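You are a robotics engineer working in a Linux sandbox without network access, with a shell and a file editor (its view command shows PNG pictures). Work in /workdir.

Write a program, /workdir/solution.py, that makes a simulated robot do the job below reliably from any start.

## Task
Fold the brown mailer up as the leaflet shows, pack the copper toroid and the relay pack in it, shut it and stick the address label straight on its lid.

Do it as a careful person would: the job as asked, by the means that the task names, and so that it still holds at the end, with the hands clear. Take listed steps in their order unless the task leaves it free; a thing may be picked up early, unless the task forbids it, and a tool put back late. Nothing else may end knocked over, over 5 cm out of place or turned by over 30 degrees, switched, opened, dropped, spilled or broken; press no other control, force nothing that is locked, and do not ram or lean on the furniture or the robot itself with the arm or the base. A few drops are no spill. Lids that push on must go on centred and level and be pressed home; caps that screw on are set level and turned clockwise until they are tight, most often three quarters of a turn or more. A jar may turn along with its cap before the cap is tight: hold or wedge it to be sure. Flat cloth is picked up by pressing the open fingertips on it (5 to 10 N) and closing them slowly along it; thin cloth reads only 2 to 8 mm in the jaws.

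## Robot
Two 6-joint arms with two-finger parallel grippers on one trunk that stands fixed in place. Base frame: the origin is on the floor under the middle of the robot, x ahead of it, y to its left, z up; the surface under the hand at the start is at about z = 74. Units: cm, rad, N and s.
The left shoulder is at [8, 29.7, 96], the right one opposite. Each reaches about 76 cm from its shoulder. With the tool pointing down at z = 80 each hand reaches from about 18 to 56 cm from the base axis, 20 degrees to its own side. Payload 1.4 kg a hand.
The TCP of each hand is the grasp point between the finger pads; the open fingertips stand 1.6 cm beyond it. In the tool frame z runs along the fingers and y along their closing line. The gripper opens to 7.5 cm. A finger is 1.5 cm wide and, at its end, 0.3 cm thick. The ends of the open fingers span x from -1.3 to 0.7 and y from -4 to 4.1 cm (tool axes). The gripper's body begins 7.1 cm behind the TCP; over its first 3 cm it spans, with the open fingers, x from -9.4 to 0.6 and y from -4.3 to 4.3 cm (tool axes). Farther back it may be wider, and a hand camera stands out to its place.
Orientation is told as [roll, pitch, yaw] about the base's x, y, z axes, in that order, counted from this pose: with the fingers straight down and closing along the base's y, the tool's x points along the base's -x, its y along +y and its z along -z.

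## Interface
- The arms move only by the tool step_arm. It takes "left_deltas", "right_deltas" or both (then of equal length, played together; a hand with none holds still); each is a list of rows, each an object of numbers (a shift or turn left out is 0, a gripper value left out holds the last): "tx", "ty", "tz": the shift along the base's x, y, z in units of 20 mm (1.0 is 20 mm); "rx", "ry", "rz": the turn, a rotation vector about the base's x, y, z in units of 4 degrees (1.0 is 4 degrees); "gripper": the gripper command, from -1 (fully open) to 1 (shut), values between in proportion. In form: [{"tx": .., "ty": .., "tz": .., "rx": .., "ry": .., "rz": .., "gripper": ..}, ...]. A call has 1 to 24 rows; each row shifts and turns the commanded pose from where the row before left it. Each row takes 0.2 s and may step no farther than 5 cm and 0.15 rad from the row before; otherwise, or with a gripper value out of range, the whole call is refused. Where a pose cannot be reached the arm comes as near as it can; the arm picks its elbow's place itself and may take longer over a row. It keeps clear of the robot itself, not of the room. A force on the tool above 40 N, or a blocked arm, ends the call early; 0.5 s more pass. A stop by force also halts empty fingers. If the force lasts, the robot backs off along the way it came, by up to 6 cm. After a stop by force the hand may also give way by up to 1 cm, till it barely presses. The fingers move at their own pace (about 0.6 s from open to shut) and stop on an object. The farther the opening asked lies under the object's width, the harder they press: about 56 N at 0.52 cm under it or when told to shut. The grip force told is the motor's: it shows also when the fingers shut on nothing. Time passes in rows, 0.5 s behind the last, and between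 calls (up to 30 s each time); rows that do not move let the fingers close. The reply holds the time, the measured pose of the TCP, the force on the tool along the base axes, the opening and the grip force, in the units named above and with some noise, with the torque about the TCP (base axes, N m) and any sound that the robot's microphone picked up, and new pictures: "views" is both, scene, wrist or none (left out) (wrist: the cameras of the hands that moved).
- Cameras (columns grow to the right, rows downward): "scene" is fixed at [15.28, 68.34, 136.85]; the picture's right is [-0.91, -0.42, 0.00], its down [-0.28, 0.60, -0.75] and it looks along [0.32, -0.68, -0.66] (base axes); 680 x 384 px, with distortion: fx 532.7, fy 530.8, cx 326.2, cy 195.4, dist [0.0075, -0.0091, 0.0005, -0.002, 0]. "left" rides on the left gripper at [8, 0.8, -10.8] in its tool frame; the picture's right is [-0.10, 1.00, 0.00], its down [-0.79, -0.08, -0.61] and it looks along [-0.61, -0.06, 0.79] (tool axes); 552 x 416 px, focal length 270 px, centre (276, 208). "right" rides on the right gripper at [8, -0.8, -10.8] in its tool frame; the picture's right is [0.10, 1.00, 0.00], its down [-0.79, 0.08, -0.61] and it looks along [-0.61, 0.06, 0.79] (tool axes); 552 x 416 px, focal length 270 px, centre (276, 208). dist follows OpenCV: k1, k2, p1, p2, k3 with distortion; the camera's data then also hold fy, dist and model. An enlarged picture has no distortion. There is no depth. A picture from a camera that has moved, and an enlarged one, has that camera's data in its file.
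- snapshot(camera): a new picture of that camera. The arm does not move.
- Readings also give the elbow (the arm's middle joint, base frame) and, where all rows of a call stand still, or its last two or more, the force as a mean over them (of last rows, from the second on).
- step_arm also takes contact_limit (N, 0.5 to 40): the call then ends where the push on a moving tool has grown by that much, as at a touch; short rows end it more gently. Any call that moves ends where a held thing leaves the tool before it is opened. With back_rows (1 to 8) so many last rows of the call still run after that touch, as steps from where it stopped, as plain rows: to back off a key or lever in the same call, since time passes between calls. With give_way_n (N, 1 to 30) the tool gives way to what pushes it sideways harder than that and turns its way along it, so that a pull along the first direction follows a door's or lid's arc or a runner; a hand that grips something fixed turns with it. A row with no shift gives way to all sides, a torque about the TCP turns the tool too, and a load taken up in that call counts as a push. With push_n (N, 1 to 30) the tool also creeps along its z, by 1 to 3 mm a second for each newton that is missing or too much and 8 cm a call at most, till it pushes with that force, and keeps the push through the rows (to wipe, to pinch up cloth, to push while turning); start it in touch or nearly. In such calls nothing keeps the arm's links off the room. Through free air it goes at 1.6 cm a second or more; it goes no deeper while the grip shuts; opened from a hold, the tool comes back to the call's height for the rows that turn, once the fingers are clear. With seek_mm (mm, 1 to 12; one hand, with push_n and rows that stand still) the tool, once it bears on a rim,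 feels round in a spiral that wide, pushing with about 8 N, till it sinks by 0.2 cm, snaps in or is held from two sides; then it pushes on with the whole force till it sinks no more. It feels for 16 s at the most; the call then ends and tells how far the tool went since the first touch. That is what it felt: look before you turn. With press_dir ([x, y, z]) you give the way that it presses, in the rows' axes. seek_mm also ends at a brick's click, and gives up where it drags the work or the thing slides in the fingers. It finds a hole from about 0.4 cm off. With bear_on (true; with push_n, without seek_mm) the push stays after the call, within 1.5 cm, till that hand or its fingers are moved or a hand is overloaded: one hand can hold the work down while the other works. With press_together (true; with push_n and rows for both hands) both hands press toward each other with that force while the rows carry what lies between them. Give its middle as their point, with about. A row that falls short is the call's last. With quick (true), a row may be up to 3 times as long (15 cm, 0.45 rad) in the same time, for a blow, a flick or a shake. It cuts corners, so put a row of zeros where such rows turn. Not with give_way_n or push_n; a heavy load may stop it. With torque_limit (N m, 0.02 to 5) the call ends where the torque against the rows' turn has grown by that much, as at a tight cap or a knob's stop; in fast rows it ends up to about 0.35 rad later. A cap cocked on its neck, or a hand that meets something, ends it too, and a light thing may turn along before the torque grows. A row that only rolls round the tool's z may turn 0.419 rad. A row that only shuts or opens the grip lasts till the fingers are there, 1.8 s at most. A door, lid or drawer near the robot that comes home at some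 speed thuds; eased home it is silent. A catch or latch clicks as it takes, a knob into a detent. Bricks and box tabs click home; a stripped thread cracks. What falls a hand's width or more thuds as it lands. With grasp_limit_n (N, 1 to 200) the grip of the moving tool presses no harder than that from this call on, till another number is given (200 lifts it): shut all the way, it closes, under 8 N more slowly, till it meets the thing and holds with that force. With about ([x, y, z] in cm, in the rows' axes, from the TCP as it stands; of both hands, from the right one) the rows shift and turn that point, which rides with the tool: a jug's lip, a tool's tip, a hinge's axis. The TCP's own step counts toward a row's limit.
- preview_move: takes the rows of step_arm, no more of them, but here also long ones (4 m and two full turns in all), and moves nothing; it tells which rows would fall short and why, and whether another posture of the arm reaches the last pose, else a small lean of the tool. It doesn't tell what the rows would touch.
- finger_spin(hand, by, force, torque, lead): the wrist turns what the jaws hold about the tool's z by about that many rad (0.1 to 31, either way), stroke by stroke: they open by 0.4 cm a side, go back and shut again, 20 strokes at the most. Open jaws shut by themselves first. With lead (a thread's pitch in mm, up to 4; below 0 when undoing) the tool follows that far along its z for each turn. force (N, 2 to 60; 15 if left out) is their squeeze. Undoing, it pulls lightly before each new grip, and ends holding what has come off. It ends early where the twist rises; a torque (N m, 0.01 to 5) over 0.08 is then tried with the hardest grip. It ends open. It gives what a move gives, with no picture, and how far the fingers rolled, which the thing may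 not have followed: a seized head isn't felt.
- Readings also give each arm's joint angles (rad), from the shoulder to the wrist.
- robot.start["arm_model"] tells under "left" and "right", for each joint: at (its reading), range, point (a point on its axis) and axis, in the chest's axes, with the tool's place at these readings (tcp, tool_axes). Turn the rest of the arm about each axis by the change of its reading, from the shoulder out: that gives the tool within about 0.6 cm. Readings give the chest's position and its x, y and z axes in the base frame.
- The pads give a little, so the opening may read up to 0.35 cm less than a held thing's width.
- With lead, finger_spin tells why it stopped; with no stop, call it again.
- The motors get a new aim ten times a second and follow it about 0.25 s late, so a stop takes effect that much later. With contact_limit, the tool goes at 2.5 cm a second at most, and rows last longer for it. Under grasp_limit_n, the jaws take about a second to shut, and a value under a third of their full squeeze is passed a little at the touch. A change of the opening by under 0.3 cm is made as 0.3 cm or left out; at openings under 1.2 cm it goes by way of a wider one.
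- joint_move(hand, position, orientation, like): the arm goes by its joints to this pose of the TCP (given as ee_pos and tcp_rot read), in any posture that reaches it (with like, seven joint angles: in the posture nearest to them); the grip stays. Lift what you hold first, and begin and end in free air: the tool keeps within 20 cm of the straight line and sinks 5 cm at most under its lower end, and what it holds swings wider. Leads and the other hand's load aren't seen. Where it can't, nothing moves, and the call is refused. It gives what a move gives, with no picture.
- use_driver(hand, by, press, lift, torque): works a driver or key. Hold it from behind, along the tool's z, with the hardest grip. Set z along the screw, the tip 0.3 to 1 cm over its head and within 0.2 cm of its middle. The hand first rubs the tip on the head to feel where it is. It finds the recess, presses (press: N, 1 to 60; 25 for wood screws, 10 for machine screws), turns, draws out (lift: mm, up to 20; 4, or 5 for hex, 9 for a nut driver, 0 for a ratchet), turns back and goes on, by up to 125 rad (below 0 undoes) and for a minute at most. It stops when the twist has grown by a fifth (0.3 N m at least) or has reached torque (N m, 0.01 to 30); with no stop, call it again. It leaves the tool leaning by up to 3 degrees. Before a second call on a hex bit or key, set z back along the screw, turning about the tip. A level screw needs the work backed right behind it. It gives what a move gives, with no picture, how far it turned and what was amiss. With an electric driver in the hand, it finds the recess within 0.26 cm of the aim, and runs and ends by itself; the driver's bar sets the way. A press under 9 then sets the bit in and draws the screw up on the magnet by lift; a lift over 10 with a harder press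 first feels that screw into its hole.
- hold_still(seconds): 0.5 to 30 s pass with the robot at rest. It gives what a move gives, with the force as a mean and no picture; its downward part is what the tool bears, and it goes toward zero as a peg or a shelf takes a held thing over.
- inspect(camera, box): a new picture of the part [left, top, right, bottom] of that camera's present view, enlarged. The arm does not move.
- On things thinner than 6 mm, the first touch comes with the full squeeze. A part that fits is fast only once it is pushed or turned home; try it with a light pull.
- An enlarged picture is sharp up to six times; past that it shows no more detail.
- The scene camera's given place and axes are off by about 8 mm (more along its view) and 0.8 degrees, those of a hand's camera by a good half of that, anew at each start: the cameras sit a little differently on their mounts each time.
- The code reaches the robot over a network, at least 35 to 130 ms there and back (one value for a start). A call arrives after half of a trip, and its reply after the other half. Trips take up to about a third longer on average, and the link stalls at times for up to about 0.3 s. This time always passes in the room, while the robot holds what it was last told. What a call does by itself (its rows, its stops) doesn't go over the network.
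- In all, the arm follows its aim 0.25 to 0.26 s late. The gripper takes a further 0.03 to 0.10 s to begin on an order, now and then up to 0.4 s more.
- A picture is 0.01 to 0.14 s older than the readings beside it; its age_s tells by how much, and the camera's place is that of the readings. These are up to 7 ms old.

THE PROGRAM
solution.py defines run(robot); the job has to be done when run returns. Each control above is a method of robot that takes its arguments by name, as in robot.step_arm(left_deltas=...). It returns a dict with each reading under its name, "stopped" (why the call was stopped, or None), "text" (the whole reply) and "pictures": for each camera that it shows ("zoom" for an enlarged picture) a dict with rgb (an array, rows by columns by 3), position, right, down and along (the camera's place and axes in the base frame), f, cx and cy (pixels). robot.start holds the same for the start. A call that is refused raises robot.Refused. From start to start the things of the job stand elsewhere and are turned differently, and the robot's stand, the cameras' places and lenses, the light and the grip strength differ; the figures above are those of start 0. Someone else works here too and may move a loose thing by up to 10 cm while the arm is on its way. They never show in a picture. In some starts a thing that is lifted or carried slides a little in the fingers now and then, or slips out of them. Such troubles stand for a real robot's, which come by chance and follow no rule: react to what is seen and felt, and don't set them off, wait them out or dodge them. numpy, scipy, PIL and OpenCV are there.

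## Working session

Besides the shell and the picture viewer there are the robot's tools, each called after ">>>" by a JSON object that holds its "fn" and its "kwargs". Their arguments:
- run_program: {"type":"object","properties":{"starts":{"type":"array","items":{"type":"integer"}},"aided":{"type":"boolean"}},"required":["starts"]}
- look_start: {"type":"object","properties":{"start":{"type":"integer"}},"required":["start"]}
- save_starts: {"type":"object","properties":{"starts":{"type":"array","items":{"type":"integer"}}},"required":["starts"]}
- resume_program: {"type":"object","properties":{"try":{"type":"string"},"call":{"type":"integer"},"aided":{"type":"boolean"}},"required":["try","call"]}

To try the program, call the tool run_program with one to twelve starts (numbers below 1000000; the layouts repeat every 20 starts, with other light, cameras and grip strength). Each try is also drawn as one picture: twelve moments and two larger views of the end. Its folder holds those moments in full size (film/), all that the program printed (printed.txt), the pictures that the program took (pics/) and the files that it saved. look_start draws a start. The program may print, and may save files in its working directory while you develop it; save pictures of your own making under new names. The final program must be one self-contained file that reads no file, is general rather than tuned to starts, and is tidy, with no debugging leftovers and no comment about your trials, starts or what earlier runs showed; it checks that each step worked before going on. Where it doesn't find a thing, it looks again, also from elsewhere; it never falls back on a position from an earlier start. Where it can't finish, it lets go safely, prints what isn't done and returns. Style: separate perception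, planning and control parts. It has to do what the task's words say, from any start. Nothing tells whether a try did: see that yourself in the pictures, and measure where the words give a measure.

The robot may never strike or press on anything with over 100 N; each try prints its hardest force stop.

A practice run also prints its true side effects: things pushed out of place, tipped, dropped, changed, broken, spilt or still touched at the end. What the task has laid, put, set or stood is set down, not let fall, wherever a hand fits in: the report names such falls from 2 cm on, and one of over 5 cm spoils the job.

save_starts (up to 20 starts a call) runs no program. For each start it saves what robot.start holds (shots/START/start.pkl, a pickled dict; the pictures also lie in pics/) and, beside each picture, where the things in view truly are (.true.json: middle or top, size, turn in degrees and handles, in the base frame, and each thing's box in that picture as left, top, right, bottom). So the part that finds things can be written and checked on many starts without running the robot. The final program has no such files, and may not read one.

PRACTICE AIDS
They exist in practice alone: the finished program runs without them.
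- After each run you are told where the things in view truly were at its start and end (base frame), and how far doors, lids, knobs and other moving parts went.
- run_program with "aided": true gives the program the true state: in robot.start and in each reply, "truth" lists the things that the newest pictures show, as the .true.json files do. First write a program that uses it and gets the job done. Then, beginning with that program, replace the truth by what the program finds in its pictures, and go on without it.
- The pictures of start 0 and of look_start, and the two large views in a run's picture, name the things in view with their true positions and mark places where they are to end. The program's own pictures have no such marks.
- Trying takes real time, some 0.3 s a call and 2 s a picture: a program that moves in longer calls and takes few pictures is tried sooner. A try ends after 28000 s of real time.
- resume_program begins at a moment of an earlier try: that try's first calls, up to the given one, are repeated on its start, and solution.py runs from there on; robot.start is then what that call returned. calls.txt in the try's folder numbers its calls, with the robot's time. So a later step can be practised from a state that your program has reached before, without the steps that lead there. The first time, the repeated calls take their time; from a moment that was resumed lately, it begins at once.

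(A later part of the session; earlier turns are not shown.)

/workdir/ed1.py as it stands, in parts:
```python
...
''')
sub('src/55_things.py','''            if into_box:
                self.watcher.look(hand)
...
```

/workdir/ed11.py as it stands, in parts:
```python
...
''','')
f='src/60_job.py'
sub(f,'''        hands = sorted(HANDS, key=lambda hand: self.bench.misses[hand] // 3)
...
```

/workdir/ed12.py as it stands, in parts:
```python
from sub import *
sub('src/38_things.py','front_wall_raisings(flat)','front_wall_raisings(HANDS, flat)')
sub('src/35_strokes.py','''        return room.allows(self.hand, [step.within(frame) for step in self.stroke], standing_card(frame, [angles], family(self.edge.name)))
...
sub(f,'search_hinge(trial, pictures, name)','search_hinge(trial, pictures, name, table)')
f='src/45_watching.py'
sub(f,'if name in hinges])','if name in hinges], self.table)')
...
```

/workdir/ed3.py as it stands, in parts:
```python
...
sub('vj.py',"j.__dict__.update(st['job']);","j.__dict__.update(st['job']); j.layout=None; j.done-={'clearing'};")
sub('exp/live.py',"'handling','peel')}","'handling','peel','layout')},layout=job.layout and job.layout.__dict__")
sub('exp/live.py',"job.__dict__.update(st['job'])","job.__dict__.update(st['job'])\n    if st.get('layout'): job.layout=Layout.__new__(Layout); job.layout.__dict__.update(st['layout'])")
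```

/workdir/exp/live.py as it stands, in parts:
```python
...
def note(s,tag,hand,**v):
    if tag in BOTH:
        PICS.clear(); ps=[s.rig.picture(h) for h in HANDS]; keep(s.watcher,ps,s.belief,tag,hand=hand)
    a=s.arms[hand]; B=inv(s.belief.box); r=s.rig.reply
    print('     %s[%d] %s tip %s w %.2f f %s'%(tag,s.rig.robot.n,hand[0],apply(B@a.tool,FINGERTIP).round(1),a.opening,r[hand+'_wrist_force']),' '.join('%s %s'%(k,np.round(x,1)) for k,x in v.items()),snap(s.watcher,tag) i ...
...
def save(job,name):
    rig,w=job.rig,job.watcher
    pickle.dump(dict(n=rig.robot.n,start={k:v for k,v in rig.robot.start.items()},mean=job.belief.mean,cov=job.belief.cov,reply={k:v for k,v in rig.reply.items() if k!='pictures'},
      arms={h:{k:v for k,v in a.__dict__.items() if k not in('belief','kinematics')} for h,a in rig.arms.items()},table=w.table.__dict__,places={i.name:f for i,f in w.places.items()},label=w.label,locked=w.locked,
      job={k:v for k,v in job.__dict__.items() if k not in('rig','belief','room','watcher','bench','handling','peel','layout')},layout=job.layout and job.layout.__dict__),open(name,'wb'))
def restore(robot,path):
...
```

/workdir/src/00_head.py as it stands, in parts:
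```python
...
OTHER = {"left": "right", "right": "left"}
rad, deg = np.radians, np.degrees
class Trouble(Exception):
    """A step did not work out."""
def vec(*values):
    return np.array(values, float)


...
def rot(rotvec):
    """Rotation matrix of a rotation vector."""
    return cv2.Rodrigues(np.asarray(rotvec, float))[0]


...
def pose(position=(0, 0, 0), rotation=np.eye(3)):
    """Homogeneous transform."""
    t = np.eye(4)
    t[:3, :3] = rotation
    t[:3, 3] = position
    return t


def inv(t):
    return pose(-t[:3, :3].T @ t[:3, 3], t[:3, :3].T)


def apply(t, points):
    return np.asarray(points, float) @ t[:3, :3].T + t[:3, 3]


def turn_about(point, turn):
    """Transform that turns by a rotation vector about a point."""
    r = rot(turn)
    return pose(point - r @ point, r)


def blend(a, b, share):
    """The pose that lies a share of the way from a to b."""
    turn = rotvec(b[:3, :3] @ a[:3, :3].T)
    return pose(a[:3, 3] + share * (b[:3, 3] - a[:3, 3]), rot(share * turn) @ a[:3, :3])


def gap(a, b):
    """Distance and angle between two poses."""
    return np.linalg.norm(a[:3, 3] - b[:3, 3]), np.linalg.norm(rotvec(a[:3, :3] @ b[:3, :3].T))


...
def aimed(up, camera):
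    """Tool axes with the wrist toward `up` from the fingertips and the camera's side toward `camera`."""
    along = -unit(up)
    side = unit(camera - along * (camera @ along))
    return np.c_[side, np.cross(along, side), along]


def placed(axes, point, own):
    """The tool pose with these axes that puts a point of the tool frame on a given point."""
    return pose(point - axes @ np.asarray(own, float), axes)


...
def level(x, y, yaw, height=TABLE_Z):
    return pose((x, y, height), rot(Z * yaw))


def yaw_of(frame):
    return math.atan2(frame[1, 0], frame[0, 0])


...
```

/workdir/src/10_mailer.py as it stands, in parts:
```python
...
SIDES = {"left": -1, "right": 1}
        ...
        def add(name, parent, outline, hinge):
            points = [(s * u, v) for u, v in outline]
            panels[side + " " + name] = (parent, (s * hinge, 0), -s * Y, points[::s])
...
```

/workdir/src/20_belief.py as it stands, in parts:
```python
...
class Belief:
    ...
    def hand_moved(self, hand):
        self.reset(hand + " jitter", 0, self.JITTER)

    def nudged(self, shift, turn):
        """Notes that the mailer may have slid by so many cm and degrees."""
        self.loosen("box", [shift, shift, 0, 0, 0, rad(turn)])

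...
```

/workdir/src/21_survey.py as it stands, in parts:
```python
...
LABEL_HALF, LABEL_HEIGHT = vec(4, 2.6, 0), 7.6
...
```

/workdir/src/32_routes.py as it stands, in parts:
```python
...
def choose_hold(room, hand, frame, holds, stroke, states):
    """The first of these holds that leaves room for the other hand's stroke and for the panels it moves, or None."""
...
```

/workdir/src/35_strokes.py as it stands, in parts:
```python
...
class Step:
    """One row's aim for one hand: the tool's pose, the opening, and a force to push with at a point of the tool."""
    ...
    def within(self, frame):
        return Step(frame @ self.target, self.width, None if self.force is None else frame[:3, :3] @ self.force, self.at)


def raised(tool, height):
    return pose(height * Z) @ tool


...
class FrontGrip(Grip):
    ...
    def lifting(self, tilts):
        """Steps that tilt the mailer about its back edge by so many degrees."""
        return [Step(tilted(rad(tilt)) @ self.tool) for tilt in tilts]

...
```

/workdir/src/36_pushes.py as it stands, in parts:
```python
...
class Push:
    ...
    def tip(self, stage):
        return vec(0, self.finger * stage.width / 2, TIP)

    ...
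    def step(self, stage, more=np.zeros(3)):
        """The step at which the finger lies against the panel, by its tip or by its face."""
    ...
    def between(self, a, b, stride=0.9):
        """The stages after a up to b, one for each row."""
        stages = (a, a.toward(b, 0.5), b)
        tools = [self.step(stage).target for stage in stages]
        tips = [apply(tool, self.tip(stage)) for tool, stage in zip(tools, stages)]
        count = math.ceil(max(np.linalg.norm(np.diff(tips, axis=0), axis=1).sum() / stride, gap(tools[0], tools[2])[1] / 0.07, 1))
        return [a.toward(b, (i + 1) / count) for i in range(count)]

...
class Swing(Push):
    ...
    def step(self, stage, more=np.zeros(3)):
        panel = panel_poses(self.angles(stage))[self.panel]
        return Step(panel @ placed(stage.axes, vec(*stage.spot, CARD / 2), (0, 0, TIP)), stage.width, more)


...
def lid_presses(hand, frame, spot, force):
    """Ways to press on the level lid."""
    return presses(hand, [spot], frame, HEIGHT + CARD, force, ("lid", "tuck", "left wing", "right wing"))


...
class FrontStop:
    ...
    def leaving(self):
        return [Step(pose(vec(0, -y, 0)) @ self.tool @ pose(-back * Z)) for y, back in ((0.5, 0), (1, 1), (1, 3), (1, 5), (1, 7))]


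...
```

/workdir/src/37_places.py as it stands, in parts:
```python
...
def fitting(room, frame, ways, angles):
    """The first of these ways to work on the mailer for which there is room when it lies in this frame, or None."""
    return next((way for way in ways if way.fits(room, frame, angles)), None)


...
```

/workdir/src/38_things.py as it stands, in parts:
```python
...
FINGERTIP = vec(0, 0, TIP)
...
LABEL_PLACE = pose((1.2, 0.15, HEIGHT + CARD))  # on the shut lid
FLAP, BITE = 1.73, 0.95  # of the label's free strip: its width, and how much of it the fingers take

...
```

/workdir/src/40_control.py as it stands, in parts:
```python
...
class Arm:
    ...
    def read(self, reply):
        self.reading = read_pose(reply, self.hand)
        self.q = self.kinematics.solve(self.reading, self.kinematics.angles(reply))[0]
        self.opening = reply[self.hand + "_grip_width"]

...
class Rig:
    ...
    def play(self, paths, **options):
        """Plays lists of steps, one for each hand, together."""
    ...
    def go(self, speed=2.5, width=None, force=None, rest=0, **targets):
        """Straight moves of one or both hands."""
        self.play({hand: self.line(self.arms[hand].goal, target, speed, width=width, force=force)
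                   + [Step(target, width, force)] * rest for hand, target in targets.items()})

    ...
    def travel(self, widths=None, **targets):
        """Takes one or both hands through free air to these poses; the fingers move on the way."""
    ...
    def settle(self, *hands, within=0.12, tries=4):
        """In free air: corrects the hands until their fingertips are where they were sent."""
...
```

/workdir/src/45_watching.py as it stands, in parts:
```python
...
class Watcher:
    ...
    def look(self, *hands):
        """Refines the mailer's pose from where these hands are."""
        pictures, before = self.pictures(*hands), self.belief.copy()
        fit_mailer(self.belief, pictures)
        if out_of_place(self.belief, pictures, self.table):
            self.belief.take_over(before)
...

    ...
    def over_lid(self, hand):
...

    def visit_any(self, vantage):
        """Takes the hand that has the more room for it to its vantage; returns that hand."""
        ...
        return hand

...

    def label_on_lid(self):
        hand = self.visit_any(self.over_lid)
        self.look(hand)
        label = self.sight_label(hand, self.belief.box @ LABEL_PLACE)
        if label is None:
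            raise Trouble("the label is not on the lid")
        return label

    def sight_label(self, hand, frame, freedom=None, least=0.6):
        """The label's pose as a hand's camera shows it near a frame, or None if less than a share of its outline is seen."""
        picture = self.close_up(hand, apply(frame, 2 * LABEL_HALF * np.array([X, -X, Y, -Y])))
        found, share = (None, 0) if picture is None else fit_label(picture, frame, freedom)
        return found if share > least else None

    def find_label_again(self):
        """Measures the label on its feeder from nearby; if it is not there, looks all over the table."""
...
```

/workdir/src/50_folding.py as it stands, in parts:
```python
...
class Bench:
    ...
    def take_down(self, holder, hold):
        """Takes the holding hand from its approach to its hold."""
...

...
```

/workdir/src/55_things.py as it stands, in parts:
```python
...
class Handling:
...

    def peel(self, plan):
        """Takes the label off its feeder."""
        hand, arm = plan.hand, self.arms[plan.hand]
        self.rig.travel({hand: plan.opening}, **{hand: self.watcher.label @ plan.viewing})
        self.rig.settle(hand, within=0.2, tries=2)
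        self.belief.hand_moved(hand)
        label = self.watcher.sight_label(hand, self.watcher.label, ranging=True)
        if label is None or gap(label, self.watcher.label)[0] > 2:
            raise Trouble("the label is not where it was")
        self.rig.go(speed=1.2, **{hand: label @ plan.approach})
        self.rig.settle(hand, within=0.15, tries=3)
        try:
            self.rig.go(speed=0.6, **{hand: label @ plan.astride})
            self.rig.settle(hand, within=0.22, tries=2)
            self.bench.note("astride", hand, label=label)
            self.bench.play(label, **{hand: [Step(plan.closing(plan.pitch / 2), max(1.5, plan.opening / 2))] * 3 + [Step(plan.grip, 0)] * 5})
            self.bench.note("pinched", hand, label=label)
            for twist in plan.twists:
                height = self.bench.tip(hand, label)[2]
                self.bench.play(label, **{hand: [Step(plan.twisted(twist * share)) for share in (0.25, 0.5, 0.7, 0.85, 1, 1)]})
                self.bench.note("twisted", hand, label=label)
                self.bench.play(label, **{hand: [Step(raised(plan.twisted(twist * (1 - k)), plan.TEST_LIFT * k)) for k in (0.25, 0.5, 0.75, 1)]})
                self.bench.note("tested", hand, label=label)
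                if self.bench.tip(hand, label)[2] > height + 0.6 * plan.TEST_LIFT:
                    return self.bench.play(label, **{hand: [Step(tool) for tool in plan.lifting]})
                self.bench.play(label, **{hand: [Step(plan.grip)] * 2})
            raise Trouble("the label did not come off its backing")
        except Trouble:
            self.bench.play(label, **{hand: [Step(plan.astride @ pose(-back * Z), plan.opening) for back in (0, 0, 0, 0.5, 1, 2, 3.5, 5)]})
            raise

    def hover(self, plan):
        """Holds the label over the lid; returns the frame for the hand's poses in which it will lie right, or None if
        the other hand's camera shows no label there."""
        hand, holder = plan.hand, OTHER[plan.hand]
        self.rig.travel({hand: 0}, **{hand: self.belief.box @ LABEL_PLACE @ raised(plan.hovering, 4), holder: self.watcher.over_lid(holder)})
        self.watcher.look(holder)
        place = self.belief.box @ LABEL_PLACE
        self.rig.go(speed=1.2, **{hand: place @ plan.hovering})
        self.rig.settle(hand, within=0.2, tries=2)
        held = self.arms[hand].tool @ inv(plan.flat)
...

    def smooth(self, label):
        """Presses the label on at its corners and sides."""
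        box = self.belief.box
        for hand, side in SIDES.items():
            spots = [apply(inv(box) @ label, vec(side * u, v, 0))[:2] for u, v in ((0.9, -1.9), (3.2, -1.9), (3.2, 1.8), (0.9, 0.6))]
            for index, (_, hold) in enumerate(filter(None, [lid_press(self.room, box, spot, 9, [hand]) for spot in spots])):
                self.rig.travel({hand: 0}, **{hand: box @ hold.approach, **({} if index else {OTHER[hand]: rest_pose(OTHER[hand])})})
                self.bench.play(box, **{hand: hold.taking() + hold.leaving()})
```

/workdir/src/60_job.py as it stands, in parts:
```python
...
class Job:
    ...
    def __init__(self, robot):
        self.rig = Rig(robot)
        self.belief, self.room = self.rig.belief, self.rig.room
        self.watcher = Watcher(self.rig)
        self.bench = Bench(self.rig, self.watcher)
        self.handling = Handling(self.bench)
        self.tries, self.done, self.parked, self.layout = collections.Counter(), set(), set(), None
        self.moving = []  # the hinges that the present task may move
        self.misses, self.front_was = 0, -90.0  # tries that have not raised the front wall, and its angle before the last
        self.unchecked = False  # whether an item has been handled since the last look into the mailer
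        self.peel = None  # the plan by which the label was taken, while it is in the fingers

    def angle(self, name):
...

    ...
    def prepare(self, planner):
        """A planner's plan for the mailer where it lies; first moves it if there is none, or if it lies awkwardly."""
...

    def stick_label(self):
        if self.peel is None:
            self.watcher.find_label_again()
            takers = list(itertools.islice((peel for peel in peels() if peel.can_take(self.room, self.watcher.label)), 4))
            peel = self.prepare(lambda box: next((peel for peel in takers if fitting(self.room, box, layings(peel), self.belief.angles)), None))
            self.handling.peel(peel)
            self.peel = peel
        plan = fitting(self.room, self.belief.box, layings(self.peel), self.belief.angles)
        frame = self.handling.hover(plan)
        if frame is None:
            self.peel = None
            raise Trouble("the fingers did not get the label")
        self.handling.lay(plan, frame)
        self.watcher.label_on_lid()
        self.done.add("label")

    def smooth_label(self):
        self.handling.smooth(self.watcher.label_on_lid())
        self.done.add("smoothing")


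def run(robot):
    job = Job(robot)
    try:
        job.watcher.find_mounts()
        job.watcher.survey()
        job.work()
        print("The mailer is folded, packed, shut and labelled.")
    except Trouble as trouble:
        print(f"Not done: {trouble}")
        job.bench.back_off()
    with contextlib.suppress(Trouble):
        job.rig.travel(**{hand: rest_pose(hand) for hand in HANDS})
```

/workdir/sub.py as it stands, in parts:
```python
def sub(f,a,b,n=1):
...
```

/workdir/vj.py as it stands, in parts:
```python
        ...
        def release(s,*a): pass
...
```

```bash
cd /workdir && python3 - <<'E'
from sub import *
between('src/38_things.py','FLAP, BITE = ',None,'''FLAP = 1.73  # the width of the label's free strip


def flap_bent(angle):
    return turn_about((FLAP - LABEL_HALF[1]) * Y, -angle * X)


class Peel:
    """Pinches the label in the middle of its free edge and twists it off its backing. Poses are in the label's frame."""

    hand, TEST_LIFT = "right", 1.3

    def __init__(self, camera, slant, pitch):
        self.pitch, self.twists = rad(pitch), []
        bite = np.interp(pitch, [35, 65], [0.95, 1.3])
        self.flat = placed(rot(Z * rad(slant)) @ aimed(-Y, camera * X), (bite - LABEL_HALF[1]) * Y, FINGERTIP)
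        self.grip, self.opening = self.closing(0), 2 * FLAP * math.sin(self.pitch) + 1.2
        self.astride = self.closing(self.pitch * 0.9)
        self.approach = self.astride @ pose(-3.2 * Z)
        self.viewing = raised(self.astride @ pose(-6.3 * Z), 1.2)
        self.lifting = [pose((0, -back, up)) @ self.grip for back, up in ((0.2, 2.5), (0.6, 4), (1, 5.5), (1.5, 7))]

    def closing(self, angle):
        """The pose in which the lower finger has the strip's edge, while the strip has still to rise by an angle."""
        return flap_bent(self.pitch) @ pose(FLAP * (1 - math.cos(angle)) * Y) @ self.flat

    def twisted(self, degrees):
        return turn_about(apply(self.grip, FINGERTIP), Y * rad(degrees)) @ self.grip

    def can_take(self, room, label):
        """Whether the hand has room at the feeder; chooses the twists that it has room for."""
        allows = lambda tools, width: room.allows(self.hand, [Step(label @ tool, width) for tool in tools], None)
        if not allows([self.viewing, self.approach, self.astride], self.opening) or not allows([self.grip, self.lifting[-1]], 0):
            return False
        self.twists = [twist for twist in (17, -17, 23, -23, 28, -28) if allows([self.twisted(twist)], 0)]
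        return any(abs(twist) > 20 for twist in self.twists)


def peels():
    """The ways to take the label, the preferred ones first."""
    kinds = sorted(itertools.product((25, 35, 45, 55, 65), (0, 22, -22)), key=lambda kind: kind[0] + 0.6 * abs(kind[1]))
    return (Peel(camera, slant, pitch) for pitch, slant in kinds for camera in (1, -1))


class Laying:
    """Sets the far edge of the held label on the lid and lowers the rest; the other hand presses it on while the
    fingers let go. Poses are in the frame of the label's place."""

    def __init__(self, peel, pitch):
        self.hand, self.pitch, self.hold = peel.hand, pitch, None
        self.held_as(peel.flat)

    def held_as(self, flat):
        """Plans for this pose of the tool on the flat label."""
        self.flat = flat
        self.lowering = [turn_about(LABEL_HALF[1] * Y, -slope * X) @ flap_bent(self.pitch - slope) @ flat for slope in np.linspace(self.pitch, 0, 7)]
        self.hovering, last = raised(self.lowering[0], 1.4), self.lowering[-1]
        self.leaving = [pose((0, -back, 0.35 + 0.3 * back)) @ last for back in np.arange(0, 3.4, 0.3)] + [pose((0, -3.8, 3.5)) @ last]

    def fits(self, room, box, angles, play=rad(6)):
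        """Whether both hands have room at the lid, also if the label has turned in the fingers; chooses the pose of the
        one that presses the label on."""
        stroke = [Step(LABEL_PLACE @ level(0, 0, turn, 0) @ tool, 1.0)
                  for tool in (raised(self.hovering, 4), self.lowering[-1], self.leaving[-1]) for turn in (-play, play)]
        if not room.allows(self.hand, [step.within(box) for step in stroke], None):
            return False
        holder = OTHER[self.hand]
        spot = apply(LABEL_PLACE, vec(2.3 * SIDES[holder], 1.2, 0))[:2]
        hold = choose_hold(room, holder, box, lid_presses(holder, box, spot, 13), stroke, [angles])
        self.hold = hold or self.hold
        return hold is not None


def layings(peel):
    return (Laying(peel, max(rad(22), peel.pitch - rad(22)) + rad(more)) for more in (0, 7, 14))
''')
between('src/55_things.py','    def peel(self, plan):','    def smooth(','''    def peel(self, plan):
        """Takes the label off its feeder."""
        hand = plan.hand
        self.rig.travel({hand: plan.opening}, **{hand: self.watcher.label @ plan.viewing})
        self.rig.settle(hand, within=0.2, tries=2)
        self.belief.hand_moved(hand)
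        label = self.watcher.sight_label(hand, self.watcher.label, "range")
        if label is None or gap(label, self.watcher.label)[0] > 4:
            raise Trouble("the label is not where it was")
        self.rig.go(speed=1.2, **{hand: label @ plan.approach})
        self.rig.settle(hand, within=0.15, tries=3)
        try:
            self.rig.go(speed=0.6, **{hand: label @ plan.astride})
            self.rig.settle(hand, within=0.22, tries=2)
            self.bench.play(label, **{hand: [Step(plan.closing(plan.pitch / 2), max(1.5, plan.opening / 2))] * 3 + [Step(plan.grip, 0)] * 5})
            self.bench.note("pinched", hand, label=label)
            if not any(self.twists_off(plan, label, twist) for twist in plan.twists):
                raise Trouble("the label did not come off its backing")
        except Trouble:
            self.bench.play(label, **{hand: [Step(plan.astride @ pose(-back * Z), plan.opening) for back in (0, 0, 0, 0.5, 1, 2, 3.5, 5)]})
            raise
        self.bench.play(label, **{hand: [Step(tool) for tool in plan.lifting]})

    def twists_off(self, plan, label, twist):
        """Twists the pinched label; returns whether it can then be lifted."""
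        hand, lifted = plan.hand, raised(plan.grip, plan.TEST_LIFT)
        self.bench.play(label, **{hand: [Step(plan.twisted(twist * share)) for share in (0, 0.25, 0.5, 0.7, 0.85, 1, 1)]})
        self.bench.note("twisted", hand, label=label)
        self.bench.play(label, **{hand: [Step(blend(plan.twisted(twist), lifted, share)) for share in (0.25, 0.5, 0.75, 1)]})
        self.bench.note("tested", hand, label=label)
        return self.bench.tip(hand, label)[2] > apply(lifted, FINGERTIP)[2] - 0.45

    def hover(self, plan):
        """Holds the label over the lid and turns it straight; returns whether the other hand's camera shows it there."""
        hand, holder = plan.hand, OTHER[plan.hand]
        self.rig.travel({hand: 0}, **{hand: self.belief.box @ LABEL_PLACE @ raised(plan.hovering, 4), holder: self.watcher.over_lid(holder)})
        self.watcher.look(holder)
        for _ in range(3):
            self.rig.go(speed=1, **{hand: self.belief.box @ LABEL_PLACE @ plan.hovering})
            self.rig.settle(hand, within=0.2, tries=2)
            held = self.arms[hand].tool @ inv(plan.flat)
            seen = self.watcher.sight_label(holder, held, "pitch", least=0.35)
            if seen is None:
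                return False
            turn = yaw_of(inv(held) @ seen)
            self.bench.note("hovering", hand, turn=deg(turn))
            plan.held_as(turn_about(apply(plan.flat, FINGERTIP), -turn * Z) @ plan.flat)
            if abs(turn) < rad(1.5):
                break
        return True

    def lay(self, plan):
        """Lays the label that a hand holds on the lid, and draws that hand out while the other presses it on."""
        hand, holder, frame = plan.hand, OTHER[plan.hand], self.belief.box @ LABEL_PLACE
        self.rig.go(speed=0.5, **{hand: frame @ raised(plan.hovering, -0.4)})
        self.rig.settle(hand)
        self.bench.play(frame, **{hand: [Step(raised(plan.lowering[0], z)) for z in (0.7, 0.35)] + [Step(tool) for tool in plan.lowering]})
        self.bench.note("laid", hand)
        for _ in range(3):
            with contextlib.suppress(Trouble):
                plan.fits(self.room, self.belief.box, self.belief.angles, 0)
                self.rig.travel({holder: 0}, **{holder: self.belief.box @ plan.hold.approach})
                self.rig.settle(holder, within=0.2, tries=2)
                self.bench.take_down(holder, plan.hold)
                break
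        self.bench.play(frame, **{hand: [Step(plan.lowering[-1], 0.5)] + [Step(plan.leaving[0], 1.0)] * 3 + [Step(tool, 1.0) for tool in plan.leaving]})
        self.bench.note("left", hand)
        self.bench.release(holder)
        self.belief.nudged(0.4, 2)

''')
between('src/60_job.py','    def stick_label(self):','def run(robot)','''    def stick_label(self):
        if self.peel is None:
            self.watcher.find_label_again()
            takers = list(itertools.islice((peel for peel in peels() if peel.can_take(self.room, self.watcher.label)), 4))
            takers = takers[(self.tries["label"] - 1) // 2:] or takers
            peel = self.prepare(lambda box: next((peel for peel in takers if fitting(self.room, box, layings(peel), self.belief.angles)), None))
            self.laying = fitting(self.room, self.belief.box, layings(peel), self.belief.angles)
            self.handling.peel(peel)
            self.peel = peel
        if not self.handling.hover(self.laying):
            self.peel = None
            raise Trouble("the fingers did not get the label")
        self.done.add("label")
        self.handling.lay(self.laying)

    def smooth_label(self):
        label = self.watcher.label_on_lid()
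        if label is None:
            self.done.remove("label")
            raise Trouble("the label is not on the lid")
        self.handling.smooth(label)
        self.done.add("smoothing")


''')
s=open('src/60_job.py').read()
s=s.replace('''        if self.peel is None:
            self.watcher.find''','''        if self.laying is None:
            self.watcher.find''').replace('''            self.laying = fitting(self.room, self.belief.box, layings(peel), self.belief.angles)
            self.handling.peel(peel)
            self.peel = peel
''','''            self.handling.peel(peel)
            self.laying = fitting(self.room, self.belief.box, layings(peel), self.belief.angles)
''').replace("            self.peel = None\n","            self.laying = None\n").replace("self.peel = None  # the plan by which the label was taken, while it is in the fingers","self.laying = None  # the plan for laying the label, once it has been taken")
open('src/60_job.py','w').write(s)
between('src/45_watching.py','    def label_on_lid','    def sight_label','''    def label_on_lid(self):
        """The label's pose on the lid, or None if it is not seen there."""
        hand = self.visit_any(self.over_lid)
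        self.look(hand)
        return self.sight_label(hand, self.belief.box @ LABEL_PLACE)

''')
sub('exp/live.py',"'handling','peel','layout')","'handling','peel','laying','layout')")
E
cat vj.py | head -80; grep -n "def tuck_swings" -B2 -A32 src/36_pushes.py
```

```text
# virtual job: planning only.  usage: vj.py try[:call] ...
exec(open('an33.py').read())
import re
def virtual(tr,n=None):
    if n is None: n=int(re.search(r'TASK clearing call (\d+)',open('runs/%s/out.txt'%tr).read())[1])
    st,R,B,places=state(tr,n); log=[]; t0=time.time()
    class W:
        def __init__(s): s.places=places; s.label=st['label']; s.locked=set(st['locked']); s.inside=[]
        def observe(s,h=()): pass
        def forget_item(s,i): s.places.pop(i,None); R.things.pop(i.name,None)
        def contents(s): return s.inside
        def find_label_again(s): pass
        def label_on_lid(s): pass
        def search_item(s,i): raise Trouble('search')
    w=W(); A=lambda n,a:B.expect(n,a,1)
    class Bn:
        def release(s,*a): pass
        def back_off(s): raise SystemError
        def slide(s,p): B.put(p.path[-1],.1,.1); log.append('S%s'%F(B.box).round().astype(int))
        def carry(s,p): B.put(p.path[-1],.1,.1); log.append('C%s'%F(B.box).round().astype(int))
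        def pinch(s,p,a): A('front',22); log.append('pinch')
        def fold_over(s,p): A('front',80); log.append('fold')
        def tilt_base(s,p): A('back',64 if p.end>120 else 50); log.append('tilt%s%d/%d/%d'%(p.hand[0],p.end,p.tilt,deg(np.arccos(-p.grip.tool[2,2]))))
        def push(s,p,d=0):
            if 'ear' in p.panel: A(p.panel,90)
            else: A('back',40 if p.stages[-1].angles['back']==85 else 64 if deg(B.angles['back'])<58 else 83)
            log.append(''.join(x[0] for x in p.panel.split()))
        def swing(s,p,d): A(p.panel,55 if p.panel=='tuck' else 88); log.append(''.join(x[0] for x in p.panel.split()))
        def roll(s,p):
            for part in ("outer","top","inner","front ear","back ear"): A(f"{p.hand} {part}",89.5); w.locked.add(f"{p.hand} {part}")
            A('front',88); A('back',88); log.append('roll')
        def shut(s,p):
            for n in ('lid','tuck'): A(n,90)
            log.append('shut')
    class H:
        def transfer(s,i,planner,into):
            p=planner(w.places[i]); log.append(('pack ' if into else 'park ')+i.name[0]+p.hand[0])
            if into: w.inside.append(i)
            else: w.places[i]=p.result; R.things[i.name]=i.block(p.result)
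        def drag(s,i,planner):
            p=planner(w.places[i]); log.append('drag '+i.name[0]+p.hand[0]+str(F(p.result).round())); w.places[i]=p.result; R.things[i.name]=i.block(p.result)
        def peel(s,p): log.append('peel'+p.hand[0])
        def hover(s,p): return 1
        def lay(s,*a): pass
        def smooth(s,*a): pass
    j=Job.__new__(Job); j.belief,j.room,j.watcher,j.bench,j.handling=B,R,w,Bn(),H()
    j.unchecked=False; j.misses=0; j.front_was=-90; j.peel=None; j.__dict__.update(st['job']); j.layout=None; j.done-={'clearing'}; log.append(str(F(B.box).round()))
    try:
        while (t:=j.next_task()) is not None:
            t1=time.time(); j.tries[t[0]]+=1; j.moving=[]; t[1]()
            if time.time()-t1>20: log.append('(%.0fs)'%(time.time()-t1))
            if j.tries[t[0]]>8: raise Trouble('loop')
        log.append('DONE')
    except Trouble as e: log.append('!! %s: %s'%(t[0],e))
    print(tr,'L%d'%(int(tr.split('start')[1])%20),' '.join(log).replace('  ',' ').replace('[ ','['),'%.0fs'%(time.time()-t0),flush=True)
if __name__=='__main__':
  for a in sys.argv[1:]:
    virtual(*[int(x) if x.isdigit() else x for x in a.split(':')])
267-
268-
269:def tuck_swings(angles):
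270-    """The ways to crease the tuck, while the other hand tilts the mailer back to bring the turn within the wrist's range."""
271-    for tilt in (20, 24, 28, 32):
272-        for slant in (60, 50, 72):
273-            for hand, s in SIDES.items():
274-                stage = lambda tuck, share, width=0: Stage({"tilt": tilt * share, "lid": -4 * share, "tuck": tuck}, (5.7 * s, 21.1),
275-                                                           across(hand, slant), 0, 0, width)
276-                start, grips = deg(angles["tuck"]), [FrontGrip(OTHER[hand], angles, 2.6, low, 3.7, 3.2) for low in (59, 55)]
277-                yield Swing(hand, "tuck", angles, [stage(start, 0, 5), stage(start, 0), stage(max(start, 45), 0.7), stage(109, 1)],
278-                            [stage(75, 0.5), stage(60, 0), stage(60, 0, 2)], among(grips),
279-                            touched=["lid", hand + " wing"], reach_in=3.6)
280-
281-
282-def lid_presses(hand, frame, spot, force):
283-    """Ways to press on the level lid."""
284-    return presses(hand, [spot], frame, HEIGHT + CARD, force, ("lid", "tuck", "left wing", "right wing"))
285-
286-
287-def lid_press(room, frame, spot, force, hands=HANDS):
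288-    """The first hand and hold with room for pressing on a spot of the lid, or None."""
289-    return next(((hand, hold) for hand in hands for hold in lid_presses(hand, frame, spot, force)
290-                 if room.allows(hand, [Step(hold.tool, 0, hold.force).within(frame)], None)), None)
291-
292-
293-class FrontStop:
294-    """A finger before the front wall, for the mailer to lean on."""
295-
296-    width, touched = 0.0, ("front",)
297-
298-    def __init__(self, axes, along):
299-        self.tool = placed(axes, vec(along, -HALF_WIDTH, 3.2), tip_corner(axes, Y))
300-        self.force, self.approach = Y * 0.01, pose(vec(0, -2, 2)) @ self.tool
301-
```

```bash
cd /workdir; ls; wc -l src/*; cat build.py; cat exp/p2.py
```

```text
an0.py
an1.py
an10.py
an11.py
an12.py
an13.py
an14.py
an15.py
an16.py
an17.py
an18.py
an19.py
an2.py
an20.py
an21.py
an22.py
an23.py
an24.py
an25.py
an26.py
an27.py
an28.py
an29.py
an3.py
an30.py
an31.py
an32.py
an33.py
an34.py
an35.py
an36.py
an37.py
an38.py
an4.py
an40.py
an41.py
an42.py
an43.py
an5.py
an50.py
an51.py
an52.py
an6.py
an60.py
an61.py
an62.py
an63.py
an64.py
an65.py
an7.py
an70.py
an71.py
an72.py
an73.py
an74.py
an8.py
an9.py
build.py
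calfit.py
calmodel.py
coll.pkl
collx.npy
e1.py
ed.py
ed1.py
ed10.py
ed11.py
ed12.py
ed2.py
ed3.py
ed4.py
exp
geo0.py
kp.py
last.sh
lay.py
mont.py
o.sh
old
pics
reach.py
rect.py
runs
shots
solution.py
src
start0
su.py
sub.py
v
vj.py
vj1.txt
   182 src/00_head.py
    91 src/10_mailer.py
   208 src/20_belief.py
   214 src/21_survey.py
   219 src/22_tracking.py
   144 src/30_reach.py
   118 src/32_routes.py
   210 src/35_strokes.py
   359 src/36_pushes.py
   180 src/37_places.py
   212 src/38_things.py
   223 src/40_control.py
   203 src/45_watching.py
   348 src/50_folding.py
   172 src/55_things.py
   242 src/60_job.py
  3325 total
import sys,glob
parts=[open(f).read() for f in sorted(glob.glob('src/*.py'))]
parts+=[open(f).read() for f in sys.argv[1:]]
open('solution.py','w').write('\n\n'.join(p.strip('\n')+'\n' for p in parts))
compile(open('solution.py').read(),'solution.py','exec')
PEEK|={'pressed','left','rolled','pinched','curled','tilted','under','handed'}
Job.MOST_TRIES=5
```

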